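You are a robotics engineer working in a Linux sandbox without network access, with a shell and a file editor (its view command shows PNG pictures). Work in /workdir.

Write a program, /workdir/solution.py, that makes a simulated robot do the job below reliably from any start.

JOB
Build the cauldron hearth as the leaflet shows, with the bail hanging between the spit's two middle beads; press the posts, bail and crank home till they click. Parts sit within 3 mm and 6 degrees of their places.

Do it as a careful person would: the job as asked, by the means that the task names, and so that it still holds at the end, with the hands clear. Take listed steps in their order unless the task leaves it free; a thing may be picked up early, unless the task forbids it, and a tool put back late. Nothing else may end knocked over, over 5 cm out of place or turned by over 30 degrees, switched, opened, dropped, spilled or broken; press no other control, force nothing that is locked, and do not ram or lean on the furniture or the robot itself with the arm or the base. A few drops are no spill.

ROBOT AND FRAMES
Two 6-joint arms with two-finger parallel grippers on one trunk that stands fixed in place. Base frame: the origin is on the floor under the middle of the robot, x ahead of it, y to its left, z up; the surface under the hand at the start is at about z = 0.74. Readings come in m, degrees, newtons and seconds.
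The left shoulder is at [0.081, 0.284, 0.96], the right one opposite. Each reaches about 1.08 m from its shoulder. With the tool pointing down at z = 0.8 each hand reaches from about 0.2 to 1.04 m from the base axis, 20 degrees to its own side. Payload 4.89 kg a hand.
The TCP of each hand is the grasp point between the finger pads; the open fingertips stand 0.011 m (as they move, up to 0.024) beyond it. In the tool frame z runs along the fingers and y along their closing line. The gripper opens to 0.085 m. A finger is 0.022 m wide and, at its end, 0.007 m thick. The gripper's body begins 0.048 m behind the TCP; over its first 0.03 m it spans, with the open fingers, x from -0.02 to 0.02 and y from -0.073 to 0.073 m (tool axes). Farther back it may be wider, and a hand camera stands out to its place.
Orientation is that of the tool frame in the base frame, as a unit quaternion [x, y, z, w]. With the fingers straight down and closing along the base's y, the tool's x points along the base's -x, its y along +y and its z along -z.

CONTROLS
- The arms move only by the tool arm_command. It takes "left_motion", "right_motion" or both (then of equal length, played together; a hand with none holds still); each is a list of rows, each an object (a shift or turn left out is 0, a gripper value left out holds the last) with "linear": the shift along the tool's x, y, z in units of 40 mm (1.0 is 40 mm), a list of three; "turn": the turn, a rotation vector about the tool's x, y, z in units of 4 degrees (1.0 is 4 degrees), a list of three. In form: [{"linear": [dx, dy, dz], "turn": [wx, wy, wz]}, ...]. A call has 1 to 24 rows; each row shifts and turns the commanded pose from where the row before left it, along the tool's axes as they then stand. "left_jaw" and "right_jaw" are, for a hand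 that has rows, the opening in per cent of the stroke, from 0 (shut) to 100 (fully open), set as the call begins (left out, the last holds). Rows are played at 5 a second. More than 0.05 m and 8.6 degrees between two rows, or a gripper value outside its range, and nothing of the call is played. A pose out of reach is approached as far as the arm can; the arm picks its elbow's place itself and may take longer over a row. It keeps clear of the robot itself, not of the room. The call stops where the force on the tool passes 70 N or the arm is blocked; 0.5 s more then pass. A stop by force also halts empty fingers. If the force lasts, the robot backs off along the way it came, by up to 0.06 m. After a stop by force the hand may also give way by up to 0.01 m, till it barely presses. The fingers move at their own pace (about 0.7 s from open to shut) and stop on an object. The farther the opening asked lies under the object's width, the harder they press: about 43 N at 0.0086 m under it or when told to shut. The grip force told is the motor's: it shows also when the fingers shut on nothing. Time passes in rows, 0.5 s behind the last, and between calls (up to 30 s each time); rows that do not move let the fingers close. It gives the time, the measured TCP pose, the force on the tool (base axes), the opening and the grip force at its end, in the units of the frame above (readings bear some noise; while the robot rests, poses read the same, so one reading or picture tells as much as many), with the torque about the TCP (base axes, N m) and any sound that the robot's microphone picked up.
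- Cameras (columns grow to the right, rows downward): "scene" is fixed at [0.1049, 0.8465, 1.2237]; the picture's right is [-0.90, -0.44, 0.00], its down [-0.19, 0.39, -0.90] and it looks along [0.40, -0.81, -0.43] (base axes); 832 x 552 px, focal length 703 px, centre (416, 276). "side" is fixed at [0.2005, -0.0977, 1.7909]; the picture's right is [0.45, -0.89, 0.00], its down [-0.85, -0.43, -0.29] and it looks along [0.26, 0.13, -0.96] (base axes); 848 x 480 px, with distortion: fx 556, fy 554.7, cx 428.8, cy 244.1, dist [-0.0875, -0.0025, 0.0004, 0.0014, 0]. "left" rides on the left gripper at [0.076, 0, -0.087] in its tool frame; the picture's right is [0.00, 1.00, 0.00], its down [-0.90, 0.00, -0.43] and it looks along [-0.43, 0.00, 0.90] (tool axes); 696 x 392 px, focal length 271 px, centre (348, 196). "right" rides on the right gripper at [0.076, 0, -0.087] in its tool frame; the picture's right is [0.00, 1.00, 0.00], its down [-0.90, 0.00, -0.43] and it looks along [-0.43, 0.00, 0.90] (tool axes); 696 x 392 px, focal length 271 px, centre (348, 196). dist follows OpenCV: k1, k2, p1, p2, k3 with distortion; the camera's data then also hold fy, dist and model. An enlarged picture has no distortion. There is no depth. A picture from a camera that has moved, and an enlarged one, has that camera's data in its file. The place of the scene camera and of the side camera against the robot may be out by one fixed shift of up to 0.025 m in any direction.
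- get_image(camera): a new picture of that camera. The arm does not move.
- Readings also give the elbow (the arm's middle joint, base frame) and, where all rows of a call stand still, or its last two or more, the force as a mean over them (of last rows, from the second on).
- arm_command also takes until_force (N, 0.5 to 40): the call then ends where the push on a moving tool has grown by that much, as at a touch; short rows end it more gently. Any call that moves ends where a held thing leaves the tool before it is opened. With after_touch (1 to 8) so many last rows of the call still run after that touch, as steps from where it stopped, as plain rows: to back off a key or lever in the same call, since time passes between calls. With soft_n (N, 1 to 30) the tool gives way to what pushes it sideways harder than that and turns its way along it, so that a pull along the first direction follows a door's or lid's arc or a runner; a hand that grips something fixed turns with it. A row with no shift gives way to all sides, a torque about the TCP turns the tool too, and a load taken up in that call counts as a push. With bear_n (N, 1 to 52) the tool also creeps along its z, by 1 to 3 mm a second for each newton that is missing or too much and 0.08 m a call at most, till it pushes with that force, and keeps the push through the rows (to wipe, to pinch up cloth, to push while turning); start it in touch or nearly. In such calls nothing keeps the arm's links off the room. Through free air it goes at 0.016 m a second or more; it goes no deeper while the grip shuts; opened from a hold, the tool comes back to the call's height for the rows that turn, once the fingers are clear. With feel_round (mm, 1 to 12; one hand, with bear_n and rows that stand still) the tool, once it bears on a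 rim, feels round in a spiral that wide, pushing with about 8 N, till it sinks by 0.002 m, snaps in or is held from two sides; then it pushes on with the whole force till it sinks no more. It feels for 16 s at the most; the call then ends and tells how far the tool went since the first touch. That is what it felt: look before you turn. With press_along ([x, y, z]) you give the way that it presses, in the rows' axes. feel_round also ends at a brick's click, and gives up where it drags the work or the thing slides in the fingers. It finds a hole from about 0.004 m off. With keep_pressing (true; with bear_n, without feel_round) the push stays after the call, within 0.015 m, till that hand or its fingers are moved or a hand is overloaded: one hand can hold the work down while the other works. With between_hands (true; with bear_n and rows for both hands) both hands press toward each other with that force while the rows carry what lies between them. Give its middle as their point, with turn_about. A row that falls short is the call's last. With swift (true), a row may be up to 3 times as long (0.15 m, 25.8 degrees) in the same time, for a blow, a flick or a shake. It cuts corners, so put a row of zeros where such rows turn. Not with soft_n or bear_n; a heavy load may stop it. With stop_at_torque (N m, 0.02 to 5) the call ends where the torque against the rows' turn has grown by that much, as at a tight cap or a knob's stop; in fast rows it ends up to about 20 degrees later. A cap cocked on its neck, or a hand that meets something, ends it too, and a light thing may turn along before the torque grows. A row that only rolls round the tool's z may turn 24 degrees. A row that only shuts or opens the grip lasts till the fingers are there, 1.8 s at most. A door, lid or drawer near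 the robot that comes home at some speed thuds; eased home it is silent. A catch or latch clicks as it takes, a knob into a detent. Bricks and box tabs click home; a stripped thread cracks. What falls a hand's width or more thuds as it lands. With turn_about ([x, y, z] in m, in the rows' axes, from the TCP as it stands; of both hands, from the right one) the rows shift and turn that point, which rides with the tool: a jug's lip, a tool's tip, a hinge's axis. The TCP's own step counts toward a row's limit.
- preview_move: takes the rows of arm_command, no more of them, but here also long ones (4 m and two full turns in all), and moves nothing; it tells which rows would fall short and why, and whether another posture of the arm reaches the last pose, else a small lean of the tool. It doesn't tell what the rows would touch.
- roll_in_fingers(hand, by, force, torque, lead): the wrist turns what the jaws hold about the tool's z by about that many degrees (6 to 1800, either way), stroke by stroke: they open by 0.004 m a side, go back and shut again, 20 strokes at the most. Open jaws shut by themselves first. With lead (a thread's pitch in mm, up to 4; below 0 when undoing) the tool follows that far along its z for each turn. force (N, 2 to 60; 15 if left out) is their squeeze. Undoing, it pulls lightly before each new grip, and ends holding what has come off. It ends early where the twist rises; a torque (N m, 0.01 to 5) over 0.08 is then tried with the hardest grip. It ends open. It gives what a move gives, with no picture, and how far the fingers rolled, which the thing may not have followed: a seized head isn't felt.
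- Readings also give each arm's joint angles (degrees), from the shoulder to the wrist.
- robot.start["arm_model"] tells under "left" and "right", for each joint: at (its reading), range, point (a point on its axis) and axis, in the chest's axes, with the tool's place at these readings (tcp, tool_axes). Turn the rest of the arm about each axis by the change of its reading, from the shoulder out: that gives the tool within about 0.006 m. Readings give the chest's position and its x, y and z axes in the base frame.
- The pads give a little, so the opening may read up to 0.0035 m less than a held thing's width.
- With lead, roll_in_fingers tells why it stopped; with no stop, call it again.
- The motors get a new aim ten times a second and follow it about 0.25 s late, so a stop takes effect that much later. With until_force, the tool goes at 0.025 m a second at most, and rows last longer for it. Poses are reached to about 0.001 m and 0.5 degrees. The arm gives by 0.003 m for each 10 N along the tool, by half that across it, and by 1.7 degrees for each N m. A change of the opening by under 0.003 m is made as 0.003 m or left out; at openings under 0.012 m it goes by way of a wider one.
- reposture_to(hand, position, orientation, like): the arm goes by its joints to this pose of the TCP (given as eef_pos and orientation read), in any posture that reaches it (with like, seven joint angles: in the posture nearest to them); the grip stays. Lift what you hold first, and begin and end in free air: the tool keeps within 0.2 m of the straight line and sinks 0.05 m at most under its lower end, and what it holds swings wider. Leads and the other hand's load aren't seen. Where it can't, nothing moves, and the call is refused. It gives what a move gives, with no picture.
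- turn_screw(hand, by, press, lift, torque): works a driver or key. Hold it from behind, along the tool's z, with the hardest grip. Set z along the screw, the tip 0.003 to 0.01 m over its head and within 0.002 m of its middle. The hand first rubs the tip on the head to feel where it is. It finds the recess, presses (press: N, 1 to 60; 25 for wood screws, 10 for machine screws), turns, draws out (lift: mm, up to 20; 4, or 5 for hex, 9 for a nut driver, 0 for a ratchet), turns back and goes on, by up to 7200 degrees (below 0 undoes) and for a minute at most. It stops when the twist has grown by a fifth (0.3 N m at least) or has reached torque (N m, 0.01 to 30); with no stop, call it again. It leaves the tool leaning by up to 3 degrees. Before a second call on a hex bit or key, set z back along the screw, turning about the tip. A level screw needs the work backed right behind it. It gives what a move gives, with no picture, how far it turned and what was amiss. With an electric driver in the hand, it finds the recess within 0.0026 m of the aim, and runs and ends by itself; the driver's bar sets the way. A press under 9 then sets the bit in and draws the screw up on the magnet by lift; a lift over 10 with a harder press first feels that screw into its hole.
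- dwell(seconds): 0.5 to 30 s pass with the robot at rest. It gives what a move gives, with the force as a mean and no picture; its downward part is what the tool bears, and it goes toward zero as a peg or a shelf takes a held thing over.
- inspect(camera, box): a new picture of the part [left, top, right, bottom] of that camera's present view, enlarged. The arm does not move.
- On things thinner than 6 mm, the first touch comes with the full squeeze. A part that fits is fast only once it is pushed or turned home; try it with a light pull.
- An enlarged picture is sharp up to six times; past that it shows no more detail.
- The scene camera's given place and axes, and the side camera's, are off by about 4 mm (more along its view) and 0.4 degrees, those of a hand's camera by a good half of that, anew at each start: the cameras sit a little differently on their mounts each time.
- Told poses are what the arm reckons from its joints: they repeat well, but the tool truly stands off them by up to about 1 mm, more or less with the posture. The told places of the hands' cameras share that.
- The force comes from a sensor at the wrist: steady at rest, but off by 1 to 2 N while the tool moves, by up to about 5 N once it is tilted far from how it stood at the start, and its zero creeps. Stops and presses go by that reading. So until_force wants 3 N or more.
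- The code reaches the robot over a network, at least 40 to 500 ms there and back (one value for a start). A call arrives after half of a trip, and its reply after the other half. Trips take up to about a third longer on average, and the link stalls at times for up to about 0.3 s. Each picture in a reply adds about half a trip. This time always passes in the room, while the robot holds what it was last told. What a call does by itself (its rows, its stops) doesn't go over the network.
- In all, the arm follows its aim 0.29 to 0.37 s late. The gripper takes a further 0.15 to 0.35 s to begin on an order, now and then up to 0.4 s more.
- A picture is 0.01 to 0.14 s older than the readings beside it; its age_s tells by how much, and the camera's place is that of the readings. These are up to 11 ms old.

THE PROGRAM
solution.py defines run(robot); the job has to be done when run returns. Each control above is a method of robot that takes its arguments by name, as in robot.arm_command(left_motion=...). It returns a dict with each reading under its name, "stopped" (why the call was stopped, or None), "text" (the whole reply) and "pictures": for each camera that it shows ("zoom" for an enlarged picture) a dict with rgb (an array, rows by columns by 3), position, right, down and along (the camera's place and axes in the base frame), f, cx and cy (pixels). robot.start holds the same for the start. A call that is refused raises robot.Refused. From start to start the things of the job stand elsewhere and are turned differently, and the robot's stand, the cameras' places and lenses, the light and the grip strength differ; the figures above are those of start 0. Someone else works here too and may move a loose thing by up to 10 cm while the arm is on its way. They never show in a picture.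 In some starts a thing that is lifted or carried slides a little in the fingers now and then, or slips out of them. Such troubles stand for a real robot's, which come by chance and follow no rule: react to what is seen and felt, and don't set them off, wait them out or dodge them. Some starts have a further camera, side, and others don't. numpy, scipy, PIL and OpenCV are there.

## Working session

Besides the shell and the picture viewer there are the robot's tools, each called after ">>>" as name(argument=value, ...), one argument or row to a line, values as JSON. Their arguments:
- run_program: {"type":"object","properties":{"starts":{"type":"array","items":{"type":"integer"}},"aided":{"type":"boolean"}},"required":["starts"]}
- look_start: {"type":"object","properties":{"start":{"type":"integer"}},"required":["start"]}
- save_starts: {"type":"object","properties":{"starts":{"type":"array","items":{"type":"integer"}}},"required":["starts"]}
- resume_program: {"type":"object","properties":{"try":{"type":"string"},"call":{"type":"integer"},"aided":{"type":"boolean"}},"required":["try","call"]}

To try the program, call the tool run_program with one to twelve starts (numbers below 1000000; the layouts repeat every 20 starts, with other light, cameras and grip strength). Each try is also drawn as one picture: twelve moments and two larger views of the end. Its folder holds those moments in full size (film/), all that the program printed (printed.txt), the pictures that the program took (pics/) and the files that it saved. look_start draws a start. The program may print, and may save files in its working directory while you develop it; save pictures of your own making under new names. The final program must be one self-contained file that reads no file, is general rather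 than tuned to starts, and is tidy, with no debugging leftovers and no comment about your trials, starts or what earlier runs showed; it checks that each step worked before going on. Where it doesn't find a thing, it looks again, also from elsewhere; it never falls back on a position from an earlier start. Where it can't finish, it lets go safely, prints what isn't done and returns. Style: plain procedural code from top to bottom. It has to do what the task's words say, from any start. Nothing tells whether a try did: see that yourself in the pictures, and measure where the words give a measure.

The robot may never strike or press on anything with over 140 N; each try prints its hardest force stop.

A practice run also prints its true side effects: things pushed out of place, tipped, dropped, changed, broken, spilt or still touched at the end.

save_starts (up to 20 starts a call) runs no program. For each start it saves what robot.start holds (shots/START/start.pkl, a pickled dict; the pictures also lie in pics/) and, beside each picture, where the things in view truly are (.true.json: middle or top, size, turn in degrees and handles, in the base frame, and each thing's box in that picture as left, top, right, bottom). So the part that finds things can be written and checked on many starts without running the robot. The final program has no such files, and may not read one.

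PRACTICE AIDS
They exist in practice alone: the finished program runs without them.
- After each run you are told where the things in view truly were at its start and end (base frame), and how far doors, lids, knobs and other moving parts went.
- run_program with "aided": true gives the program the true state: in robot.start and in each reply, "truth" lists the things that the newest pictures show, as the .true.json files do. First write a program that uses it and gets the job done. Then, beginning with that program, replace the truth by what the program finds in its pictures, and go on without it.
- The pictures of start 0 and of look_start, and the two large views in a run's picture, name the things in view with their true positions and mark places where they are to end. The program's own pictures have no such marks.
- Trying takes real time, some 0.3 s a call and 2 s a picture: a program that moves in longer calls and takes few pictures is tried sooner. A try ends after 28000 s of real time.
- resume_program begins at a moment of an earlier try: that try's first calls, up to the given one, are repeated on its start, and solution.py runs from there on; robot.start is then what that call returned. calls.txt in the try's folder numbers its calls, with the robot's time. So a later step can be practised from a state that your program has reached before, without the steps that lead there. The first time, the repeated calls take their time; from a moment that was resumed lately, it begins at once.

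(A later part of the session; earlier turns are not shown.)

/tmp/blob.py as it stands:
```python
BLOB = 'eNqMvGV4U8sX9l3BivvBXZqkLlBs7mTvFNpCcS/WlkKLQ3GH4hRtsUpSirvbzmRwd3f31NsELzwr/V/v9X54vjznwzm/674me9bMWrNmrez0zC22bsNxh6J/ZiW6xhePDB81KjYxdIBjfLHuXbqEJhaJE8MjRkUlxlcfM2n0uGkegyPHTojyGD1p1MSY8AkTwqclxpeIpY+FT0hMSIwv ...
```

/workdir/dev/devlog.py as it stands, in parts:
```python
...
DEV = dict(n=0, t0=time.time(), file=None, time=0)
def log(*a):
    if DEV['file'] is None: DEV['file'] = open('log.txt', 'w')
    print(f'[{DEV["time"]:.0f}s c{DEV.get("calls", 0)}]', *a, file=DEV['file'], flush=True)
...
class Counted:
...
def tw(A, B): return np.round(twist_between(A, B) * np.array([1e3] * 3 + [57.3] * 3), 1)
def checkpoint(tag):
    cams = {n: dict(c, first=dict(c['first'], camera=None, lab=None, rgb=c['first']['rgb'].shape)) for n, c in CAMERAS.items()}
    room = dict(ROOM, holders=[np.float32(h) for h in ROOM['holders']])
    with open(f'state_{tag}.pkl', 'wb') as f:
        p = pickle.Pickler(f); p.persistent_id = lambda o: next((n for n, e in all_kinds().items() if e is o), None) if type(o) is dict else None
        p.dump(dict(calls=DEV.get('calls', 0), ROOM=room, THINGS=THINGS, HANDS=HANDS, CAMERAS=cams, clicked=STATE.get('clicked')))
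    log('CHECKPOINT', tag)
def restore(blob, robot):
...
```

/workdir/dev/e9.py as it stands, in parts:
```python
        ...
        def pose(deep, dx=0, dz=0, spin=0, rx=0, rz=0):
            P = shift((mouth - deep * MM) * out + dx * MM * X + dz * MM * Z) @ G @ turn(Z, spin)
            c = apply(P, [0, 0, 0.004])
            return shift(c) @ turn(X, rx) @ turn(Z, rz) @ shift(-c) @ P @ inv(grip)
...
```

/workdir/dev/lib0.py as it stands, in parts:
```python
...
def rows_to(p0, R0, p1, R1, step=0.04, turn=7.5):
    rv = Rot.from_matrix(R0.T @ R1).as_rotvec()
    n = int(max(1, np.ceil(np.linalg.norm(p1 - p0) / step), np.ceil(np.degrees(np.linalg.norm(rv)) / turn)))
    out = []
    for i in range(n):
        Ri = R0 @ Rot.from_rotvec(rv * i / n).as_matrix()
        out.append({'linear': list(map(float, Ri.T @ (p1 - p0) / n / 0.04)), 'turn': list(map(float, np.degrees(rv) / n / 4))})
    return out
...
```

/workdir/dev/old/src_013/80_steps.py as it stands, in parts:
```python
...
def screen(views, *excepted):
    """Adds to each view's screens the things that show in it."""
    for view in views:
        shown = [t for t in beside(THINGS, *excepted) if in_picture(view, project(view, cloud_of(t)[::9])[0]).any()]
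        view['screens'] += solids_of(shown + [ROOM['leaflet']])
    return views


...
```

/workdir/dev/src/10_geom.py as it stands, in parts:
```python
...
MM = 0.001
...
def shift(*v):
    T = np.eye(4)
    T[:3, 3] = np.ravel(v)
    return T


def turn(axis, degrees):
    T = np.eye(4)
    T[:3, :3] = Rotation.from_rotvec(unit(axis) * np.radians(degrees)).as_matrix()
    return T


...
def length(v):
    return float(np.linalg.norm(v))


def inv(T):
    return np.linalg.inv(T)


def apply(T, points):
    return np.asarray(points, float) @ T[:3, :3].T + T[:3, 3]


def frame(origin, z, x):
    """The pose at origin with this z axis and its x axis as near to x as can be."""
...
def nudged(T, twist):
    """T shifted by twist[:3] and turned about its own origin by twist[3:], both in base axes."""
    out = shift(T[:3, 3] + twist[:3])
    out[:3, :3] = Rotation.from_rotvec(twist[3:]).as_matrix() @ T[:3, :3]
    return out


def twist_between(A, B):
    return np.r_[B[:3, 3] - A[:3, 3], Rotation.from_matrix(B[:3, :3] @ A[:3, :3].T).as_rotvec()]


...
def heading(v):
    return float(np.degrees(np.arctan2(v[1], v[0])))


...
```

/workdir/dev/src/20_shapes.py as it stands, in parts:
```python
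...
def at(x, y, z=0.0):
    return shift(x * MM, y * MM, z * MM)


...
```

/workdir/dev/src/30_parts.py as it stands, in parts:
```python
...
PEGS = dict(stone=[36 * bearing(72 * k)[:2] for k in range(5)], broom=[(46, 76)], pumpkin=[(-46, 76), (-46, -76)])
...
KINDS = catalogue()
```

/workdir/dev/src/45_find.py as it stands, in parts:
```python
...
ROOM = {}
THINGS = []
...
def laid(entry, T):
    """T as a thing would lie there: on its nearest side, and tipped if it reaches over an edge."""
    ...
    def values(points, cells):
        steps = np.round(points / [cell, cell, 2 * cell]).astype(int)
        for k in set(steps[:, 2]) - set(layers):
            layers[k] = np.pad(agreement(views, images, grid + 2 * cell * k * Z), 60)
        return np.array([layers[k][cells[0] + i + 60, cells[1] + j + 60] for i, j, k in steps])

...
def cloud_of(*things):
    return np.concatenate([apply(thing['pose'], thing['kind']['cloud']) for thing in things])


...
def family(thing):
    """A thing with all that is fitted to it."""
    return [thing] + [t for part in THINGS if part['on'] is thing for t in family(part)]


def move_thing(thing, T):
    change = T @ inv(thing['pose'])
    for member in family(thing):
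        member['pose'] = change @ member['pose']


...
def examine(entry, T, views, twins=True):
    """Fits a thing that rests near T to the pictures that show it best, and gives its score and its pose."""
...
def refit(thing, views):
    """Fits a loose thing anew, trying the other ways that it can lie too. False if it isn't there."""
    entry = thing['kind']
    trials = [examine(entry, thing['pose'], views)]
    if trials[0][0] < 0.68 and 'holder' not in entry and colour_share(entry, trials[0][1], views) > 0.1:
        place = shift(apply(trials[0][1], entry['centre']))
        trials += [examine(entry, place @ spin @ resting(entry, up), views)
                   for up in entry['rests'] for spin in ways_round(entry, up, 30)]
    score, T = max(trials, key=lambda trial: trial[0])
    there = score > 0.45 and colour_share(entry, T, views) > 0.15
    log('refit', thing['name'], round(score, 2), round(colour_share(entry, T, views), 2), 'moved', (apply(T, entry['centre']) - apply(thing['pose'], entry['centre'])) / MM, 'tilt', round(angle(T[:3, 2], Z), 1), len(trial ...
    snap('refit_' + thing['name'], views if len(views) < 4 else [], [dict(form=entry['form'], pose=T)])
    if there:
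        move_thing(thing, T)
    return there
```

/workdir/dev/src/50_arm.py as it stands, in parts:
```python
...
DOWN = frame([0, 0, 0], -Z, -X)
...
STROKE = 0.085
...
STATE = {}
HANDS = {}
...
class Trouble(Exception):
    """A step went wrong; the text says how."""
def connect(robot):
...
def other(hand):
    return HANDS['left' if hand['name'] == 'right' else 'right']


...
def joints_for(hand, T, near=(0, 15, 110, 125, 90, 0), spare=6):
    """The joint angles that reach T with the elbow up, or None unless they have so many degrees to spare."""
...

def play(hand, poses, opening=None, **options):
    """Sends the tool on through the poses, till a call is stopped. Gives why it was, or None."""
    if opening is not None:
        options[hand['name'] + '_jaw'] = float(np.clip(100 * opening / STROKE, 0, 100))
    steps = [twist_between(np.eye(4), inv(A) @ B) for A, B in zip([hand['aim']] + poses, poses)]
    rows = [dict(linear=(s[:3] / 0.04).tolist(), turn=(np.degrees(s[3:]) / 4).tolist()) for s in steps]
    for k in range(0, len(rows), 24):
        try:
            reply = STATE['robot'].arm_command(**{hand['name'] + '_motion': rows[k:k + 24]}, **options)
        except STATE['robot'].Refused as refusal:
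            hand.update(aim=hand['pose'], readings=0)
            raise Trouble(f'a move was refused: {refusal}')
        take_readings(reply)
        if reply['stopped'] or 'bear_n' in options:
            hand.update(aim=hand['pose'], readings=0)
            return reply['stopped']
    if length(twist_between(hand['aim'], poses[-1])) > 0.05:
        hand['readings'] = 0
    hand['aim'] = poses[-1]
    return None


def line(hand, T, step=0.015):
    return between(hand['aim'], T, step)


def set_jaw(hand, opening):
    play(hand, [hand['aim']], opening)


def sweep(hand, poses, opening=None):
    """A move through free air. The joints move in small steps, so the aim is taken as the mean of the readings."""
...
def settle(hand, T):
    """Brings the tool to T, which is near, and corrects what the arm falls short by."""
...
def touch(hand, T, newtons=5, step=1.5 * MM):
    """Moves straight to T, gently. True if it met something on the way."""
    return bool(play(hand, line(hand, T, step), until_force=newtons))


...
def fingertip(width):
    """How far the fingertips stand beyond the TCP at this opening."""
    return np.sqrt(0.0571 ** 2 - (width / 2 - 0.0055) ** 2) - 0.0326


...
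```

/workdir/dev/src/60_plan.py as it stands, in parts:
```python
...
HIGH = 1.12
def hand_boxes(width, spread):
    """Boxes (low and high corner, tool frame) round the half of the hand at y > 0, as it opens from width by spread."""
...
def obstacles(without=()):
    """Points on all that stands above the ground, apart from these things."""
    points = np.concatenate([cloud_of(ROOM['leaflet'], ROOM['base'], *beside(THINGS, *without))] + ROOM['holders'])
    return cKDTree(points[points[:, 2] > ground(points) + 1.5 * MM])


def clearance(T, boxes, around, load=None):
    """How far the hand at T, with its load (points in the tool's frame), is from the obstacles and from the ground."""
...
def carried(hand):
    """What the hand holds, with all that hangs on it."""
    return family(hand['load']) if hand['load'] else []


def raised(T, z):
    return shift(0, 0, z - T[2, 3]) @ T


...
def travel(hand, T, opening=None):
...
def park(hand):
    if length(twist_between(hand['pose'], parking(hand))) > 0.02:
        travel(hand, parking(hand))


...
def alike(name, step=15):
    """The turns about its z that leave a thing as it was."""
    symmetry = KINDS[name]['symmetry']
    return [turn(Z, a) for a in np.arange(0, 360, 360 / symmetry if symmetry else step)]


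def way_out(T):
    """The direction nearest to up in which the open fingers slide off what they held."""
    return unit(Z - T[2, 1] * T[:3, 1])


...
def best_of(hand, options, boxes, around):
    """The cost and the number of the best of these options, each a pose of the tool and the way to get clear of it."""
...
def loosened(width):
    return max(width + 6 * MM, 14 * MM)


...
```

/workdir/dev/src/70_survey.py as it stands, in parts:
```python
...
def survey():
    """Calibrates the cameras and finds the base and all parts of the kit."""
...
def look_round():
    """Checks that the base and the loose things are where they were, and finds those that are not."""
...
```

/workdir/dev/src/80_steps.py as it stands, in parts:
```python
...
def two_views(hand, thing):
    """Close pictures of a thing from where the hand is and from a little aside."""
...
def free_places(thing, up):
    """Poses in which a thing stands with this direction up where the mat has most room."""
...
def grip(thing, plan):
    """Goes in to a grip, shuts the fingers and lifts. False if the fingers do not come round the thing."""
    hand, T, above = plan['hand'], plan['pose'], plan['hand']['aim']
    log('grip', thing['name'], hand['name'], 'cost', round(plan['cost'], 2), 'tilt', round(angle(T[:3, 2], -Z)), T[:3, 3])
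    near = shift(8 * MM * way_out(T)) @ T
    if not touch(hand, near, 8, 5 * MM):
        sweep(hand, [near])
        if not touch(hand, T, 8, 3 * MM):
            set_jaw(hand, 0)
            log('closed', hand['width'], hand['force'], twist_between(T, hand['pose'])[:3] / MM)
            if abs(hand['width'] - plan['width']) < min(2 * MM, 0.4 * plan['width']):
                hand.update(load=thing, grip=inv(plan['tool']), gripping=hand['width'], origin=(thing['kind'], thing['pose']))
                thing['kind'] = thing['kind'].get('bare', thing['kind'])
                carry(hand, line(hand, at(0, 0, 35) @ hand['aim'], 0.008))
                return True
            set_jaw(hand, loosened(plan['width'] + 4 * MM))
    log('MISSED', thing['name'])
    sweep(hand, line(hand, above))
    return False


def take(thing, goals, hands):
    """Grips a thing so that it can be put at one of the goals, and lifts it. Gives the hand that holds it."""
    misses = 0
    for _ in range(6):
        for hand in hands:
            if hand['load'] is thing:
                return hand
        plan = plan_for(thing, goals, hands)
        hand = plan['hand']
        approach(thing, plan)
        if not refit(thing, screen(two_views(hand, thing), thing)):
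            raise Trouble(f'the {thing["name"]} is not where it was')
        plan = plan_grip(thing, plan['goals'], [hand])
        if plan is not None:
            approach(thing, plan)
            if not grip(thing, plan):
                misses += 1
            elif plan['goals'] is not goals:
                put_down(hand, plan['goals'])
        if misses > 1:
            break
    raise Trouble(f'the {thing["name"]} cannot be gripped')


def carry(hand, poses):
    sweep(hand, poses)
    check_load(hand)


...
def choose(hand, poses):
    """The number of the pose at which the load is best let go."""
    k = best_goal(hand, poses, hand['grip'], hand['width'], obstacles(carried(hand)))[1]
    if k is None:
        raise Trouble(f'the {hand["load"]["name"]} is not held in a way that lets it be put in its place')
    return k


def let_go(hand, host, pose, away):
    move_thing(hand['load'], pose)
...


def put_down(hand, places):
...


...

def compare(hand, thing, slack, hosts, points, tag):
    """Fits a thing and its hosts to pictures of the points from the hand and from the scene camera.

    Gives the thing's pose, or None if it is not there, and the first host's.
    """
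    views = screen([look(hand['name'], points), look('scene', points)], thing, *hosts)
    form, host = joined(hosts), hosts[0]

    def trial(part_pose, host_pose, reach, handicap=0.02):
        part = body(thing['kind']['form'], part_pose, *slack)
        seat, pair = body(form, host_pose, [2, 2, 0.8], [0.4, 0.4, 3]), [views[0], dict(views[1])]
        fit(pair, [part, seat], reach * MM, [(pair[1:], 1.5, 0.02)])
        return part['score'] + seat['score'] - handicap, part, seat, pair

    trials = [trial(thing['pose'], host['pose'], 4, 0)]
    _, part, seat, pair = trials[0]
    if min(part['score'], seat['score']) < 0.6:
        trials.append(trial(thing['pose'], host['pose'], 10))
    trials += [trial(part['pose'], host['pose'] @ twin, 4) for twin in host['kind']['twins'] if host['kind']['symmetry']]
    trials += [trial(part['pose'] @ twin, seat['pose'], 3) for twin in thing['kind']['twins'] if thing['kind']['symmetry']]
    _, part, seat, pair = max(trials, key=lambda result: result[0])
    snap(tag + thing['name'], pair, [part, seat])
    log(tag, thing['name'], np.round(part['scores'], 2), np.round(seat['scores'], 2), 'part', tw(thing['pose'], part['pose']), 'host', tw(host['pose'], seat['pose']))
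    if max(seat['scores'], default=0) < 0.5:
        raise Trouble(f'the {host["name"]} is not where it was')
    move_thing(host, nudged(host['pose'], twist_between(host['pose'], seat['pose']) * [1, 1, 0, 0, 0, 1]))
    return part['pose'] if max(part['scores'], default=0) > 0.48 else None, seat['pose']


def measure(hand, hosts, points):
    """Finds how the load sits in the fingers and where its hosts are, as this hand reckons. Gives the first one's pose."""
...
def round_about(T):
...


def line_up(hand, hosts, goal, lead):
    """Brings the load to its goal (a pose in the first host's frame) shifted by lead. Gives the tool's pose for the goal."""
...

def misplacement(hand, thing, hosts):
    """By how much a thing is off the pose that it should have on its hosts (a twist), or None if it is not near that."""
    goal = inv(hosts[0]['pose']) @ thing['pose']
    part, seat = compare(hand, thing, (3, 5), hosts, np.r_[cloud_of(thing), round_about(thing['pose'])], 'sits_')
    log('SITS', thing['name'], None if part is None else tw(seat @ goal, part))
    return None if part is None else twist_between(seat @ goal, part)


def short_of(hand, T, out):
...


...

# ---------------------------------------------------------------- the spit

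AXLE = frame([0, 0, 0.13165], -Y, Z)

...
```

```bash
cd /workdir/dev; cp -r src old/src_020; python3 - <<'E'
import re
def sub(path, a, b, n=1):
    s=open(path).read(); assert s.count(a)>=1,(path,a); open(path,'w').write(s.replace(a,b) if n==0 else s.replace(a,b,n))
sub('src/45_find.py',"    trials = [examine(entry, thing['pose'], views)]\n","    trials = [examine(entry, thing['pose'], views, entry['symmetry'] > 0)]\n")
sub('src/50_arm.py','''def play(hand, poses, opening=None, **options):''','''def rows_to(hand, poses):
    steps = [twist_between(np.eye(4), inv(A) @ B) for A, B in zip([hand['aim']] + poses, poses)]
    return [dict(linear=(s[:3] / 0.04).tolist(), turn=(np.degrees(s[3:]) / 4).tolist()) for s in steps]


def play(hand, poses, opening=None, **options):''')
sub('src/50_arm.py','''    steps = [twist_between(np.eye(4), inv(A) @ B) for A, B in zip([hand['aim']] + poses, poses)]
    rows = [dict(linear=(s[:3] / 0.04).tolist(), turn=(np.degrees(s[3:]) / 4).tolist()) for s in steps]
    for k''','''    rows = rows_to(hand, poses)
    for k''')
sub('src/50_arm.py','''def line(hand, T, step=0.015):''','''def move_both(hand, T, U):
    """A short step of this hand to T and of the other one to U."""
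    second = other(hand)
    stopped = play(hand, [T] * 3, **{second['name'] + '_motion': rows_to(second, [U] * 3)})
    second.update(aim=second['pose'] if stopped else U, readings=0)
    if stopped:
        raise Trouble(f'the hands were stopped: {stopped}')


def line(hand, T, step=0.015):''')
s=open('src/80_steps.py').read()
i=s.index('\n\n# ---------------------------------------------------------------- the spit')
open('src/80_steps.py','w').write(s[:i])
P='src/80_steps.py'
sub(P,"                thing['kind'] = thing['kind'].get('bare', thing['kind'])\n","                thing.update(kind=thing['kind'].get('bare', thing['kind']), on=None)\n")
sub(P,"        if not refit(thing, screen(two_views(hand, thing), thing)):","        if not thing['on'] and not refit(thing, screen(two_views(hand, thing), thing)):")
sub(P,"def compare(hand, thing, slack, hosts, points, tag):","def compare(hand, thing, slack, hosts, points, tag, changes=()):")
sub(P,"    Gives the thing's pose, or None if it is not there, and the first host's.\n","    changes: shifts and turns of the thing to try if it fits badly.\n    Gives the thing's pose, or None if it is not there, and the first host's.\n")
sub(P,"        trials.append(trial(thing['pose'], host['pose'], 10))\n","        trials.append(trial(thing['pose'], host['pose'], 10))\n        trials += [trial(thing['pose'] @ change, seat['pose'], 4) for change in changes]\n")
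sub(P,"def misplacement(hand, thing, hosts):","def misplacement(hand, thing, hosts, changes=()):")
sub(P,"round_about(thing['pose'])], 'sits_')","round_about(thing['pose'])], 'sits_', changes)")
E
cat > src/85_spit.py <<'E'


# ---------------------------------------------------------------- the spit and what goes on it

AXLE = frame([0, 0, 0.13165], -Y, Z)
TIP = 108 * MM
HUBS = {'big gear': (14.5, 10.8, 8), 'little gear': (14.5, 10.4, 8), 'crank': (11, 14, 5)}


def named(name):
    return next(thing for thing in THINGS if thing['name'] == name)


def stand():
    """The base with its posts."""
    return [ROOM['base']] + [thing for thing in THINGS if thing['name'] == 'post']


def threading(hand, cauldron, pose):
    """The spit's pose in the cauldron's frame once it is through the bail, if the cauldron is at this pose. Or None."""
    boxes, around = hand_boxes(hand['width'], 0), obstacles(carried(hand) + family(cauldron))
    load, ways = apply(hand['grip'], KINDS['spit']['cloud']), []
    for side in (1, -1):
        goal = frame([0, 0, 0.0735], side * Y, Z)
        tools = [pose @ goal @ at(0, 0, z) @ inv(hand['grip']) for z in range(0, 106, 15)]
        if min(min(clearance(T, boxes, around, load)) for T in tools) > 5 * MM:
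            joints = [joints_for(hand, T) for T in tools]
            if all(j is not None for j in joints):
                ways.append((abs(joints[0][5] - hand['joints'][5]), side, goal))
    return min(ways)[2] if ways else None


def hook(hand, cauldron):
    """Puts the held spit through the bail and lifts the cauldron with it."""
    hosts = family(cauldron)
    if threading(hand, cauldron, cauldron['pose']) is None:
        places = [P for P in free_places(cauldron, Z) if threading(hand, cauldron, P) is not None]
        if not places:
            raise Trouble('there is no room to put the spit through the bail')
        put_down(take(cauldron, places, [other(hand)]), places)
        park(other(hand))
    goal = threading(hand, cauldron, cauldron['pose'])
    if goal is None:
        raise Trouble('the cauldron does not stand handy for the spit')
    travel(hand, at(0, 0, 35) @ cauldron['pose'] @ goal @ inv(hand['grip']))
    T = measure(hand, hosts, cloud_of(cauldron)) @ goal
    outside = T @ at(0, 0, 100) @ inv(hand['grip'])
    travel(hand, outside)
    try:
        carry(hand, line(hand, T @ inv(hand['grip']), 0.008))
        T = measure(hand, hosts, cloud_of(cauldron)) @ goal @ inv(hand['grip'])
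        settle(hand, T)
        carry(hand, line(hand, at(0, 0, 15.6) @ T, 0.002))
        cauldron['on'] = hand['load']
        carry(hand, line(hand, at(0, 0, 22) @ T, 0.002))
        seen = measure(hand, hosts, cloud_of(cauldron))
        if abs((inv(hand['pose'] @ hand['grip']) @ seen @ at(0, 0, 93))[2, 3]) > 3.5 * MM:
            raise Trouble('the bail does not hang between the middle beads')
    except Trouble:
        sweep(hand, line(hand, raised(hand['aim'], outside[2, 3]), 0.003))
        sweep(hand, line(hand, outside, 0.008))
        move_thing(cauldron, laid(cauldron['kind'], cauldron['pose']))
        cauldron['on'] = None
        raise
    carry(hand, line(hand, at(0, 0, 40) @ T, 0.003))


def hang(spit, cauldron):
    """Lays the spit in the forks with the cauldron on it, and sees that both sit right."""
    base = ROOM['base']
    hand = take(spit, [base['pose'] @ AXLE], list(HANDS.values()))
    if not cauldron['on']:
        hook(hand, cauldron)
    T = line_up(hand, stand(), AXLE, 0.016 * Z)
    touch(hand, at(0, 0, 0.5) @ T, 3, MM)
    log('down', tw(T, hand['pose']), DEV['text'])
    let_go(hand, base, base['pose'] @ AXLE, 0.045 * Z)
    hanging = [base['pose'] @ at(0, 0, 42.7) @ spin for spin in alike('cauldron')]
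    move_thing(cauldron, min(hanging, key=lambda P: length(twist_between(P, cauldron['pose']))))
    for thing in (cauldron, spit):
        error = misplacement(hand, thing, stand())
        if error is None:
            thing['on'] = None
        if error is None or length(error[:3]) > 3 * MM or thing is cauldron and length(error[3:]) > np.radians(6):
            raise Trouble(f'the {thing["name"]} is not in its place')


def push_along(hand, T, click):
    """Pushes the load along the spit till the tool is at T or it clicks, while the other hand holds the spit in place.

    Gives how far it went.
    """
    holder, spit = other(hand), named('spit')['pose']
    out = spit[:3, 2]
    behind = frame(apply(spit, [0, 0, -0.03]), 0.84 * out - Z, -out) @ shift(0, 0, 7 * MM - fingertip(3 * MM))
    travel(holder, at(0, 0, 40) @ behind, loosened(0))
    if not touch(holder, behind, 6, 4 * MM):
        set_jaw(holder, 0)
    if abs(holder['width'] - 3.3 * MM) > 1.5 * MM:
        raise Trouble('the spit cannot be held')
    move_both(hand, hand['aim'], holder['aim'])
    start, stay, rest = hand['pose'], holder['pose'], hand['force']
    STATE['clicked'] = False
    for _ in range(40):
        error, drift = (T - hand['pose'])[:3, 3], (stay - holder['pose'])[:3, 3]
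        gap, force = (error - drift) @ out, (hand['force'] - rest) @ out
        log('  push', round(gap / MM, 1), np.round((error - (error @ out) * out) / MM, 1), np.round(drift / MM, 1), round(force, 1), STATE['clicked'])
        if abs(gap) < 0.5 * MM or abs(force) > 52 or click and STATE['clicked']:
            break
        step = 0.6 * (error - (error @ out) * out) + np.clip(gap, -2 * MM, 2 * MM) * out
        move_both(hand, shift(step) @ hand['aim'], shift(0.6 * drift) @ holder['aim'])
    move_both(hand, shift((hand['pose'] - hand['aim'])[:3, 3]) @ hand['aim'], stay)
    hand['load']['home'] = STATE['clicked'] or abs(force) > 52
    set_jaw(holder, loosened(0))
    sweep(holder, line(holder, at(0, 0, 40) @ holder['aim']))
    park(holder)
    return abs(short_of(hand, start, out))


def start_on(hand, thing, goal, click):
    """Brings a part to the tip of the spit, threads it and pushes it on."""
    base, spit = ROOM['base'], named('spit')
    hosts = stand() + [spit] + [part for part in THINGS if part['on'] is spit and part['name'] in HUBS]
    goals = [goal @ turn(Z, a) for a in (range(-45, 46, 15) if click else range(0, 360, 15))]
    take(thing, [base['pose'] @ goal for goal in goals], [hand])
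    goal = goals[choose(hand, [base['pose'] @ goal for goal in goals])]
    out, way = spit['pose'][:3, 2], TIP - (inv(AXLE) @ goal)[2, 3]
    T = line_up(hand, hosts, goal, (way + 2 * MM) * out)
    outside = hand['aim']
    carry(hand, line(hand, shift((way - 6 * MM) * out) @ T, MM))
    thing['on'] = spit
    short = (inv(measure(hand, hosts, round_about(thing['pose'])) @ goal) @ hand['pose'] @ hand['grip'])[2, 3]
    log('threaded', round((way - short) / MM, 1))
    if short > way - 3 * MM or push_along(hand, shift(-(short + 4 * MM * click) * out) @ hand['pose'], click) < 1.5 * MM:
        sweep(hand, line(hand, shift(0.01 * out) @ outside, 2 * MM))
        thing['on'] = None
        raise Trouble(f'the {thing["name"]} does not go onto the spit')
    let_go(hand, spit, base['pose'] @ goal, 0.04 * (-hand['aim'][:3, 2] if click else out))


def grip_hub(hand, thing):
    """Grips a part that is on the spit by its hub: a gear from above, the crank along its arm."""
    (along, width, depth), pose = np.multiply(HUBS[thing['name']], MM), thing['pose']
    ways = [(pose @ turn(Z, a))[:3, 0] for a in (0, 20, -20)] if thing['name'] == 'crank' else [-Z]
    tools = [frame(apply(pose, [0, 0, along]), way, side * pose[:3, 2]) @ shift(0, 0, depth - fingertip(width))
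             for way in ways for side in (1, -1)]
    k = best_of(hand, [(T, -0.045 * T[:3, 2]) for T in tools], hand_boxes(width, 8 * MM), obstacles([thing, named('spit')]))[1]
    if k is None:
        raise Trouble(f'the hub of the {thing["name"]} is out of reach')
    travel(hand, tools[k] @ at(0, 0, -45), width + 8 * MM)
    if not touch(hand, tools[k], 5, 4 * MM):
        set_jaw(hand, 0)
    log('hub', hand['width'], hand['force'])
    if abs(hand['width'] - width) > 2 * MM:
        raise Trouble(f'the hub of the {thing["name"]} cannot be gripped')
    hand.update(load=thing, grip=inv(tools[k]) @ pose, gripping=hand['width'], origin=(thing['kind'], pose))


def slide_on(name, seat, click=False):
    """Pushes a part onto the spit, to so many mm from its middle. One that clicks is the crank: its arm is to hang down."""
    hand, base, spit, thing = HANDS['right'], ROOM['base'], named('spit'), named(name)
    goal = AXLE @ at(0, 0, seat) @ turn(Z, 180)
    if not thing['on']:
        start_on(hand, thing, goal, click)
    changes = [turn(Z, a) for a in range(20, 360, 20)] if click else [at(0, 0, z) for z in (-5, 5, 10, 15, 20, 25)]
    for _ in range(4):
        travel(hand, at(0, 0, 65) @ base['pose'] @ shift(goal[:3, 3]) @ DOWN, 0.07)
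        error = misplacement(hand, thing, stand() + [spit], changes)
        if error is None:
            thing['on'] = None
            raise Trouble(f'the {name} is not on the spit')
        seen = inv(base['pose'] @ goal) @ nudged(thing['pose'], error)
        short, roll, out = seen[2, 3], heading(seen[:3, 0]) * click, spit['pose'][:3, 2]
        thing['pose'] = base['pose'] @ goal @ shift(0, 0, short) @ turn(Z, roll)
        loose = not thing.get('home') or short > 2.5 * MM if click else abs(short) > 1.5 * MM
        log('ON SPIT', name, round(short / MM, 1), round(roll, 1), loose)
        if not loose and abs(roll) < 3:
            return
        grip_hub(hand, thing)
        if loose:
            push_along(hand, shift(-(short + 4 * MM * click) * out) @ hand['pose'], click)
        rolled = [spit['pose'] @ turn(Z, -a) @ inv(spit['pose']) @ hand['aim'] for a in np.linspace(0, roll, int(abs(roll) / 4) + 2)]
        sweep(hand, rolled)
        let_go(hand, spit, base['pose'] @ goal, -0.04 * hand['aim'][:3, 2])
    raise Trouble(f'the {name} does not come to its place on the spit')
E
cat > src/90_main.py <<'E'


# ---------------------------------------------------------------- the job

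def get_clear(hand, keep):
    """Takes a hand out of the way. What it still holds is kept or else put down on the mat."""
    set_jaw(hand, None)
    thing = hand['load']
    if thing and hand['width'] < 0.5 * hand['gripping']:
        for part in family(thing):
            part['on'] = None if part['name'] in (thing['name'], 'cauldron') else part['on']
        thing['kind'], hand['load'] = hand['origin'][0], None
        move_thing(thing, hand['origin'][1])
    elif thing and thing['on']:
        hand['load'] = None
    if not hand['load']:
        set_jaw(hand, min(STROKE, loosened(hand['width'])))
    if hand['pose'][2, 3] < HIGH - 0.04:
        sweep(hand, line(hand, shift(0.04 * (Z if hand['load'] else way_out(hand['aim']))) @ hand['aim'], 0.008))
    if hand['load'] and not keep:
        entry = thing['kind']
        put_down(hand, [place for up in entry['rests'] for place in free_places(thing, up)])
    park(hand)


def attempt(step, *details):
    """Does a step. After a mishap it clears the hands, looks where everything is and tries again."""
    for tries_left in range(4, -1, -1):
        try:
            return step(*details)
        except Trouble as trouble:
            log('TROUBLE', trouble, traceback.format_exc().split('\n')[-5:-2])
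            if not tries_left:
                raise
            print(f'Trying again, as {trouble}.')
        for hand in HANDS.values():
            get_clear(hand, tries_left != 2)
        look_round()


def leaflet():
    """The steps in the leaflet's order: what each is called, the function that does it and its arguments."""
    base, cauldron = ROOM['base'], named('cauldron')
    seats = [('light', base, at(0, 0, -5), 5)]
    seats += [('stone', base, at(*peg), 7) for peg in PEGS['stone']]
    seats += [('headstone', base, at(48, -72) @ turn(Z, 90), 9.5)]
    seats += [(name, base, at(*peg), 7) for name in ('broom', 'pumpkin') for peg in PEGS[name]]
    seats += [('post', base, at(0, y), 9.5, True) for y in (72, -72)]
    seats += [('plug', cauldron, at(0, 0, 11.5) @ turn(Z, 30), 35.5), ('bail', cauldron, at(0, 0, 31.5), 6.5, True)]
    places = [('big gear', 76), ('little gear', 87), ('crank', 98, True)]
    return ([(seat[0], fit_in, *seat) for seat in seats] + [('spit with the cauldron', hang, named('spit'), cauldron)]
            + [(place[0], slide_on, *place) for place in places])


def run(robot):
    robot = Counted(robot)  # DEV
    connect(robot)
    steps = [('the whole hearth',)]
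    try:
        survey()
        steps = leaflet()
        checkpoint('survey')
        while steps:
            log('STEP', steps[0][0])
            attempt(*steps[0][1:])
            steps.pop(0)
            checkpoint(f's{18 - len(steps)}')
        print('The hearth is built.')
    except Trouble as trouble:
        print(f'Stopped, as {trouble}. Not done: {", ".join(step[0] for step in steps)}.')
    for hand in HANDS.values() if 'leaflet' in ROOM and 'base' in ROOM else ():
        try:
            get_clear(hand, False)
        except Trouble as trouble:
            print(f'The {hand["name"]} hand is not clear, as {trouble}.')
E
cat mk; grep -n "SITS cauldron\|sits_ cauldron" ../runs/016_start3/log.txt | cut -c1-160; grep -n "^truly\|cauldron" ../runs/016_start3/printed.txt | head -3 | cut -c1-100; cat e7.py
```

```text
#!/bin/bash
cd /workdir/dev; cat src/*.py devlog.py "$@" > ../solution.py; python3 -c "import ast;ast.parse(open('/workdir/solution.py').read())" && python3 -m pyflakes ../solution.py 2>/dev/null; wc -l ../solution.py
68:[443s c243] sits_ cauldron [0.72 0.66] [0.88 0.88] part [-1.3 -0.3 -1.   0.4  0.6  0.1] host [-0.6 -0.8 -0.2  0.3 -0.   0.1]
69:[443s c243] SITS cauldron [-0.7  0.2 -0.8  0.1  0.6 -0. ]
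def run(robot):
    DEV['raw'] = True
    connect(Counted(robot))
    try:
        log('scene score', survey())
        B = ROOM['base']
        checkpoint('survey')
        fit_in('headstone', B, at(48, -72) @ turn(Z, 90), 9.5)
        for y in (72, -72):
            fit_in('post', B, at(0, y), 9.5, True)
        checkpoint('posts')
        C, bail, spit = (nearest_loose(n, middle_of(B)) for n in ('cauldron', 'bail', 'spit'))
        fit_in('plug', C, at(0, 0, 11.5) @ turn(Z, 30), 35.5)
        fit_in('bail', C, at(0, 0, 31.5), 6.5, True)
        checkpoint('bail')
        hang(spit, C, bail, [B] + [t for t in THINGS if t['name'] == 'post'])
        checkpoint('spit')
        slide_on('big gear', spit, 76)
        slide_on('little gear', spit, 87)
        checkpoint('gears')
        hand, crank = slide_on('crank', spit, 98)
        checkpoint('crank')
        pinch(hand, spit, crank)
    except Exception:
        log(traceback.format_exc()); print(traceback.format_exc()[-200:])
```

```bash
cd /workdir/dev; sed -i 's/at(0, 0, 42.7)/at(0, 0, 42.5)/' src/85_spit.py; sed -i "s/    set_jaw(hand, None)/    play(hand, [hand['aim']])/" src/90_main.py
cat > eR.py <<'E'
def run(robot):
    DEV['raw'] = True
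    restore(BLOB, Counted(robot))
    try:
        steps = leaflet()[FIRST:LAST]
        for k, step in enumerate(steps):
            log('STEP', step[0])
            attempt(*step[1:])
            checkpoint(f's{FIRST + k + 1}')
        for hand in HANDS.values(): get_clear(hand, False)
    except Exception:
        log(traceback.format_exc()); print(traceback.format_exc()[-200:])
E
cat > mks <<'E'
#!/bin/bash
# mks RUN TAG FIRST [LAST]: resume build that does the steps FIRST..LAST
cd /workdir/dev; echo "FIRST, LAST = $3, ${4:-None}" > /tmp/fl.py; ./mkr $1 $2 "/tmp/fl.py eR.py"
E
chmod +x mks; ./mks 016_start3 spit 15
```

```text
1907 ../solution.py
[443s c245] CHECKPOINT spit
agent 139168 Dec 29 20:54 
```

>>> resume_program(
  try="016_start3",
  call=245,
)

```text
start 3: the program ran to its end; ended at 1067 s after 334 calls; force stops 0; side effects: none; picture: runs/021_start3/film.png
truly, at the start (base frame, m): hearth base middle [0.603, -0.16, 0.757], turned -90.0 degrees; fire light middle [0.534, 0.107, 0.762], turned -158.0 degrees; hearth stone middle [0.492, 0.169, 0.753], turned 143.0 degrees; hearth stone middle [0.624, -0.022, 0.753], turned 162.0 degrees; hearth stone middle [0.385, 0.179, 0.747], turned -172.0 degrees; hearth stone middle [0.731, 0.203, 0.752], turned -100.0 degrees; hearth stone middle [0.425, 0.055, 0.753], turned -29.0 degrees; small pumpkin middle [0.599, 0.164, 0.758], turned -170.0 degrees; small pumpkin middle [0.671, 0.205, 0.757], turned -119.0 degrees; toy broom middle [0.68, 0.065, 0.792], turned -90.0 degrees; headstone middle [0.68, 0.13, 0.771], turned -90.0 degrees; lugged cauldron middle [0.562, -0.322, 0.769], turned 90.0 degrees; potion plug middle [0.424, -0.249, 0.77], turned 179.0 degrees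; beaded spit middle [0.468, -0.171, 0.762], turned 180.0 degrees; big spit gear middle [0.548, -0.522, 0.75], turned 94.0 degrees; little spit gear middle [0.435, -0.501, 0.751], turned 173.0 degrees
truly, at the end (base frame, m): hearth base middle [0.599, -0.155, 0.757], turned -88.0 degrees; fire light middle [0.534, 0.107, 0.762], turned -158.0 degrees; hearth stone middle [0.492, 0.169, 0.753], turned 143.0 degrees; hearth stone middle [0.624, -0.022, 0.753], turned 162.0 degrees; hearth stone middle [0.385, 0.179, 0.747], turned -172.0 degrees; hearth stone middle [0.731, 0.204, 0.752], turned -103.0 degrees; hearth stone middle [0.425, 0.055, 0.753], turned -29.0 degrees; small pumpkin middle [0.599, 0.164, 0.758], turned -170.0 degrees; small pumpkin middle [0.671, 0.206, 0.756], turned -115.0 degrees; toy broom middle [0.68, 0.065, 0.792], turned -90.0 degrees; headstone middle [0.65, -0.225, 0.777], turned -88.0 degrees; lugged cauldron middle [0.599, -0.156, 0.828], turned 3.0 degrees; potion plug middle [0.6, -0.155, 0.84], turned 94.0 degrees; beaded spit middle [0.599, -0.167, 0.894], turned -177.0 degrees; big spit gear middle [0.603, -0.237, 0.893], turned 4.0 degrees; little spit gear middle [0.603, -0.247, 0.893], turned -177.0 degrees
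```

```bash
cd /workdir; grep -v "^  File\|^    \S" runs/021_start3/log.txt | cut -c1-190 | head -150
```

```text
[0s c245] STEP big gear
[459s c252] refit big gear 0.69 0.46 moved [ 0.336 -0.432  0.497] tilt 16.7 1
[462s c253] grip big gear right cost 4.59 tilt 20 [ 0.55  -0.525  0.775]
[468s c257] closed 0.01 [ 0.86 -0.26  0.86] [-0.211 -0.433  0.401]
[477s c262] measure_ big gear [0.79 0.56] [0.88 0.75] part [-0.1  0.4  0.5 -0.8 -0.3  0.1] host [-0.  -0.1 -0.   0.   0.   0. ]
[482s c267] measure_ big gear [0.79 0.56] [0.91 0.75] part [-0.2  0.3  0.1 -0.2 -0.6  0.4] host [-0.   0.  -0.1  0.1  0.   0. ]
[488s c271] measure_ big gear [0.77 0.55] [0.91 0.63] part [ 0.2 -0.2  0.  -0.  -0.  -0.3] host [-0.3  0.1  0.   0.   0.3  0.1]
[488s c271] threaded 5.5
[502s c276]   push -26.5 [ 0.2 -0.  -0. ] [0. 0. 0.] 0.0 False
[504s c277]   push -25.2 [-0.2 -0.  -0.2] [ 0.  -0.4  0. ] 1.6 False
[505s c278]   push -25.5 [ 0.1 -0.  -0.1] [ 0.2 -1.  -0.1] 4.1 False
[507s c279]   push -25.4 [-0.4 -0.  -0.4] [ 0.  -1.3 -0.4] 8.3 False
[508s c280]   push -25.5 [-0.2 -0.  -0.1] [-0.4 -1.8 -0.5] 13.6 False
[509s c281]   push -25.4 [-0.  0. -0.] [-0.4 -2.  -0.4] 18.8 False
[511s c282]   push -23.1 [-0.1 -0.  -0.1] [-0.5 -1.8 -0.4] 19.2 False
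[512s c283]   push -20.6 [-0.  -0.  -0.2] [-0.6 -1.5 -0.1] 19.1 False
[514s c284]   push -18.4 [-0.  -0.  -0.4] [-0.4 -0.8 -0.2] 19.2 False
[515s c285]   push -15.8 [ 0.1 -0.  -0.4] [ 0.  -0.3 -0.2] 19.3 False
[516s c286]   push -9.9 [0.6 0.  0.2] [ 0.5  1.4 -0.3] 12.4 False
[518s c287]   push -10.0 [-0.1  0.   0.1] [0.  0.6 0. ] 16.1 False
[519s c288]   push -9.7 [0.2 0.  0.2] [ 0.  -0.4 -0.2] 19.3 False
[521s c289]   push -7.7 [-0.1  0.   0.2] [-0.1 -0.4 -0.2] 19.6 False
[522s c290]   push -5.8 [-0. -0. -0.] [-0.1 -0.4 -0.2] 19.3 False
[524s c291]   push -3.7 [0.1 0.  0.4] [-0.1 -0.4 -0.2] 19.5 False
[525s c292]   push -1.4 [ 0.2 -0.  -0.2] [-0.2 -0.2 -0.2] 19.0 False
[526s c293]   push 3.0 [ 0.1 -0.  -0.3] [0.2 1.2 0.1] 15.4 False
[528s c294]   push 2.9 [-0.  -0.  -0.2] [0.3 1.5 0.1] 11.7 False
[529s c295]   push 3.1 [-0.  -0.  -0.5] [0.3 1.7 0. ] 5.4 False
[530s c296]   push 3.1 [0.4 0.  0.4] [0.1 1.9 0.1] 0.7 False
[532s c297]   push 1.6 [0.5 0.  0.5] [0.4 1.8 0.1] -1.8 False
[533s c298]   push -1.3 [-0.1  0.   0.2] [0.3 1.6 0.1] -1.6 False
[535s c299]   push -1.2 [0.2 0.  0.3] [0.4 1.2 0.2] -0.1 False
[536s c300]   push -0.6 [-0.4  0.   0.2] [0.5 0.3 0.2] -0.0 False
[538s c301]   push -0.3 [0.2 0.  0.1] [ 0.3 -0.4  0.3] -0.3 False
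[560s c312] sits_ big gear [0.87 0.62] [0.68 0.57] part [ 0.3 -1.2  0.1 -1.9  2.1 -1. ] host [0.1 0.1 0.5 0.1 0.  0.2]
[560s c312] SITS big gear [-0.2 -1.  -0.3 -2.   2.  -1.2]
[560s c312] ON SPIT big gear 1.0 0.0 False
[560s c312] CHECKPOINT s16
[560s c312] STEP little gear
[573s c319] refit little gear 0.67 0.48 moved [-0.031 -0.178 -0.003] tilt 0.4 14
[578s c320] grip little gear right cost 5.36 tilt 34 [ 0.438 -0.504  0.775]
[585s c324] closed 0.0109 [0.34 0.78 1.01] [0.365 0.219 0.451]
[603s c332] measure_ little gear [0.66 0.51] [0.71 0.53] part [-0.4 -1.7 -0.3 -0.3 -0.8  1.1] host [-1.  -1.  -0.4  0.1  0.3  0. ]
[606s c335] measure_ little gear [0.61 0.57] [0.7  0.55] part [-0.3  1.7 -0.2 -2.1 -0.7  1.8] host [-0.2  1.2 -0.3  0.1  0.3  0. ]
[609s c338] measure_ little gear [0.61 0.53] [0.73 0.51] part [  0.4   1.1  -1.5 -10.2   1.3  -0.8] host [-0.2  0.8 -0.5  0.3  0.4  0.1]
[615s c343] measure_ little gear [0.66 0.63] [0.61 0.48] part [ 0.1  0.9 -0.5 -5.2 -0.6 -0.6] host [-0.3  0.2 -0.4  0.2  0.5 -0. ]
[623s c349] measure_ little gear [0.61 0.63] [0.59 0.46] part [ 0.6  2.9  1.8  2.6 -0.  -3. ] host [ 0.5  0.3  0.1 -0.2  0.3  0. ]
[623s c349] threaded 8.0
[641s c356]   push -12.8 [0.2 0.  0.1] [0. 0. 0.] 0.0 False
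[642s c357]   push -12.1 [0.  0.  0.3] [-0.1 -0.4  0. ] 2.9 False
[644s c358]   push -11.6 [0.  0.  0.4] [-0.1 -0.6  0. ] 7.0 False
[645s c359]   push -11.4 [ 0.  0. -0.] [-0.1 -1.   0. ] 9.8 False
[647s c360]   push -11.2 [ 0.  -0.  -0.3] [ 0.3 -1.7 -0.5] 13.1 False
[648s c361]   push -9.5 [-0.2 -0.  -0.6] [-0.1 -1.5 -0.4] 14.4 False
[649s c362]   push -8.5 [-0.6 -0.  -0.6] [-0.2 -1.7 -0.2] 16.4 False
[651s c363]   push -7.9 [-0.5 -0.  -0.5] [-0.1 -1.7 -0.3] 20.0 False
[652s c364]   push -7.1 [-0.2 -0.  -0.6] [-0.4 -1.8  0. ] 22.6 False
[654s c365]   push -5.7 [-0.7 -0.  -0.5] [-0.4 -1.6 -0.1] 24.6 False
[655s c366]   push -1.4 [-0.3 -0.  -0.5] [-0.9 -0.2 -0.1] 23.5 False
[656s c367]   push -1.6 [-0.  -0.  -0.5] [-0.2 -0.8 -0.3] 24.6 False
[658s c368]   push 0.3 [-0.3 -0.  -0.2] [-0.1 -0.7 -0.3] 24.3 False
[689s c384] sits_ little gear [0.72 0.54] [0.62 0.68] part [ 0.5 -5.1 -0.5  1.   1.4 -0.6] host [ 0.2  0.6 -0.4  0.1  0.   0.4]
[689s c384] SITS little gear [-0.4 -5.4  0.1  0.9  1.3 -1. ]
[689s c384] ON SPIT little gear 5.4 0.0 True
[702s c387] hub 0.01 [ 0.06 -0.38  0.82]
[720s c395]   push -5.3 [ 0.1  0.  -0.1] [0. 0. 0.] 0.0 False
[721s c396]   push -5.2 [-0.1 -0.  -0.2] [-0.2 -0.3  0. ] 4.4 False
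[723s c397]   push -5.2 [-0.2 -0.  -0.2] [-0.2 -0.7  0. ] 7.7 False
[724s c398]   push -5.0 [-0.  -0.  -0.2] [-0.2 -1.7  0.1] 11.7 False
[726s c399]   push -4.8 [ 0.1  0.  -0.2] [-0.2 -1.8  0. ] 16.8 False
[727s c400]   push -4.5 [-0.3 -0.  -0.1] [-0.3 -1.9  0. ] 20.1 False
[728s c401]   push 2.3 [-0.  -0.   0.1] [-0.1 -0.3 -0.5] 14.0 False
[730s c402]   push 2.1 [ 0.2  0.  -0. ] [ 0.   0.8 -0.3] 9.6 False
[731s c403]   push 2.0 [ 0.2  0.  -0. ] [ 0.   1.1 -0.2] 4.4 False
[732s c404]   push 2.0 [ 0.1  0.  -0.1] [ 0.1  1.2 -0.1] 1.1 False
[734s c405]   push 2.1 [ 0.3  0.  -0.1] [ 0.1  1.7 -0.1] -3.9 False
[735s c406]   push 2.0 [ 0.5  0.  -0.1] [ 0.3  1.7 -0.1] -8.0 False
[737s c407]   push 1.7 [0.5 0.  0.1] [ 0.4  2.1 -0.1] -13.2 False
[738s c408]   push 1.5 [ 0.3  0.  -0. ] [ 0.9  2.5 -0.1] -17.8 False
[740s c409]   push 0.1 [0.2 0.  0.2] [ 0.7  2.2 -0.1] -19.6 False
[770s c426] sits_ little gear [0.78 0.54] [0.58 0.59] part [ 0.8 -3.1 -0.6 -2.1  2.3 -4.5] host [-1.3  0.8  0.5  0.1  0.2  0.6]
[770s c426] SITS little gear [ 0.7 -3.6 -0.9 -2.3  2.1 -5. ]
[770s c426] ON SPIT little gear 3.6 -0.0 True
[782s c429] hub 0.01 [-0.11 -0.32  0.46]
[796s c434]   push -3.5 [-0.  -0.  -0.1] [0. 0. 0.] 0.0 False
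[797s c435]   push -3.5 [ 0.1  0.  -0.1] [-0.1 -0.3  0. ] 2.4 False
[798s c436]   push -3.4 [-0.3 -0.  -0. ] [-0.4 -0.8  0.1] 7.5 False
[800s c437]   push -3.3 [-0.2 -0.  -0. ] [-0.1 -1.7 -0.1] 11.6 False
[801s c438]   push -3.1 [-0.1 -0.  -0. ] [-0.1 -2.  -0.2] 16.2 False
[803s c439]   push 1.4 [ 0.2  0.  -0.1] [-0.3 -0.7 -0.7] 13.0 False
[804s c440]   push 1.4 [-0.  -0.  -0.1] [-0.1 -0.6 -0.5] 10.9 False
[806s c441]   push 1.8 [0.1 0.  0.1] [ 0.1  0.7 -0.3] 9.8 False
[807s c442]   push 1.7 [0.1 0.  0.1] [ 0.   1.  -0.2] 4.8 False
[808s c443]   push 1.5 [0.3 0.  0.1] [0.1 1.4 0. ] -0.4 False
[810s c444]   push 1.4 [0.2 0.  0.1] [0.1 1.5 0. ] -3.1 False
[811s c445]   push 1.4 [0.4 0.  0.1] [0.3 1.8 0. ] -8.7 False
[813s c446]   push 1.2 [ 0.  0. -0.] [0.2 1.7 0.1] -11.5 False
[814s c447]   push 1.1 [ 0.2  0.  -0. ] [0.3 1.8 0.1] -14.9 False
[815s c448]   push 1.1 [ 0.2  0.  -0. ] [0.4 1.9 0.1] -17.8 False
[817s c449]   push -4.8 [-0.3 -0.   0.2] [0.5 0.1 0.1] -11.4 False
[818s c450]   push -4.5 [-0.1 -0.  -0.1] [ 0.2 -0.7  0.1] -6.2 False
[820s c451]   push -4.4 [-0.  -0.  -0.1] [ 0.2 -1.   0.1] -2.6 False
[821s c452]   push -4.6 [-0.4 -0.  -0.1] [ 0.1 -1.6  0.2] 2.3 False
[822s c453]   push -4.7 [-0.6 -0.  -0. ] [-0.7 -2.4 -0.2] 6.3 False
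[824s c454]   push -4.7 [-0.1 -0.  -0. ] [-0.6 -2.5 -0.1] 10.6 False
[825s c455]   push -4.4 [-0.1 -0.  -0.1] [-0.5 -2.5 -0.2] 16.7 False
[827s c456]   push 1.3 [ 0.4  0.  -0.3] [-0.4 -1.   0. ] 12.9 False
[828s c457]   push 1.8 [-0.3 -0.   0.1] [-0.4 -0.1 -0.1] 9.4 False
[829s c458]   push 1.6 [-0.  -0.  -0.2] [-0.2  0.4 -0.4] 7.5 False
[831s c459]   push 1.5 [-0.  -0.  -0.2] [-0.1  0.8 -0.4] 4.1 False
[832s c460]   push 1.3 [ 0.3  0.  -0.1] [ 0.2  0.9 -0.4] 1.5 False
[834s c461]   push 1.2 [ 0.6  0.  -0.1] [0.4 1.1 0. ] -4.3 False
[835s c462]   push 1.4 [ 0.1  0.  -0. ] [0.5 1.4 0. ] -6.3 False
[836s c463]   push 1.6 [ 0.3  0.  -0. ] [ 0.5  2.  -0.1] -9.8 False
[838s c464]   push 1.5 [ 0.4  0.  -0. ] [0.5 2.  0. ] -13.8 False
[839s c465]   push 1.0 [0.2 0.  0.1] [0.7 2.  0. ] -16.7 False
[841s c466]   push 0.5 [ 0.3  0.  -0. ] [0.6 2.  0. ] -18.8 False
[869s c482] sits_ little gear [0.84 0.52] [0.73 0.74] part [-0.7 -1.3 -0.1 -3.   1.1 -1.7] host [-0.9  0.5 -0.5  0.   0.1  0.3]
[869s c482] SITS little gear [-0.5 -1.7  0.4 -3.   0.9 -2. ]
[869s c482] ON SPIT little gear 1.6 -0.0 True
[879s c485] hub 0.01 [-0.18 -0.2   0.66]
[893s c490]   push -1.6 [ 0.  -0.  -0.1] [0. 0. 0.] 0.0 False
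[894s c491]   push -1.7 [-0.  -0.  -0.2] [ 0.4 -1.1 -0.2] 3.1 False
[896s c492]   push -1.7 [-0.3 -0.  -0.2] [-0.4 -1.6 -0.1] 5.4 False
[897s c493]   push -1.6 [-0.5 -0.  -0.2] [-0.6 -1.9 -0.2] 10.1 False
[898s c494]   push -1.3 [-0.5 -0.  -0.3] [-0.6 -2.1 -0.1] 14.4 False
[900s c495]   push -1.3 [ 0.   0.  -0.3] [-0.3 -2.1 -0.2] 17.5 False
[901s c496]   push -0.8 [ 0.2  0.  -0.4] [-0.3 -2.1 -0.2] 20.2 False
[903s c497]   push 0.4 [ 0.1  0.  -0.3] [-0.4 -1.4 -0.3] 20.6 False
[931s c513] sits_ little gear [0.82 0.62] [0.61 0.66] part [-0.5  0.5 -0.  -2.5 -0.2 -1.7] host [ 0.2  0.1 -0.4  0.1  0.1 -0. ]
[931s c513] SITS little gear [-0.8  0.5  0.4 -2.6 -0.3 -1.7]
[931s c513] ON SPIT little gear -0.6 0.0 False
[931s c513] CHECKPOINT s17
[931s c513] STEP crank
[939s c517] refit crank 0.8 0.62 moved [ 0.677 -0.296 -0.009] tilt 89.8 1
[941s c518] grip crank right cost 2.56 tilt 0 [ 0.724 -0.488  0.771]
[948s c522] closed 0.0308 [-0.1  -0.11  0.78] [ 0.589 -0.111  0.318]
[955s c526] measure_ crank [0.78 0.69] [0.55 0.55] part [-2.3 -1.  -1.6  0.3 -2.6  2.4] host [-1.4 -0.3 -1.   0.  -0.  -0. ]
[960s c531] measure_ crank [0.8  0.72] [0.5  0.53] part [-0.1 -0.2  0.1  0.3 -1.3  1. ] host [-0.5  0.1 -1.1  0.   0.2  0. ]
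[967s c536] measure_ crank [0.84 0.85] [0.47 0.58] part [ 0.5  0.1 -0.5 -1.8  2.4 -1. ] host [ 0.3 -0.4 -0.8  0.1  0.2  0. ]
[967s c536] threaded 7.1
[982s c541]   push -6.9 [ 0.4  0.  -0.1] [0. 0. 0.] 0.0 False
[983s c542]   push -5.7 [ 0.4  0.  -0. ] [ 0.  -0.4  0. ] 2.2 False
[985s c543]   push -5.4 [ 0.2  0.  -0.1] [ 0.  -0.8 -0.1] 4.8 False
[986s c544]   push -4.5 [-0.  -0.  -0.1] [ 0.  -1.1 -0.1] 7.0 False
[988s c545]    SOUND heard: snap ['stopped', 'text', 'time_s', 'heard', 'pictures']
[988s c545]   push -3.4 [-0.  -0.  -0.3] [-0.4 -1.5  0. ] 10.0 True
[1016s c561] sits_ crank [0.88 0.39] [0.56 0.57] part [1.3 3.3 0.7 0.6 4.6 0.8] host [ 0.7  2.2 -1.   0.1  0.3  0.7]
[1016s c561] SITS crank [-1.4  1.3  2.   0.4  4.3  0. ]
[1016s c561] ON SPIT crank -1.4 40.7 False
```

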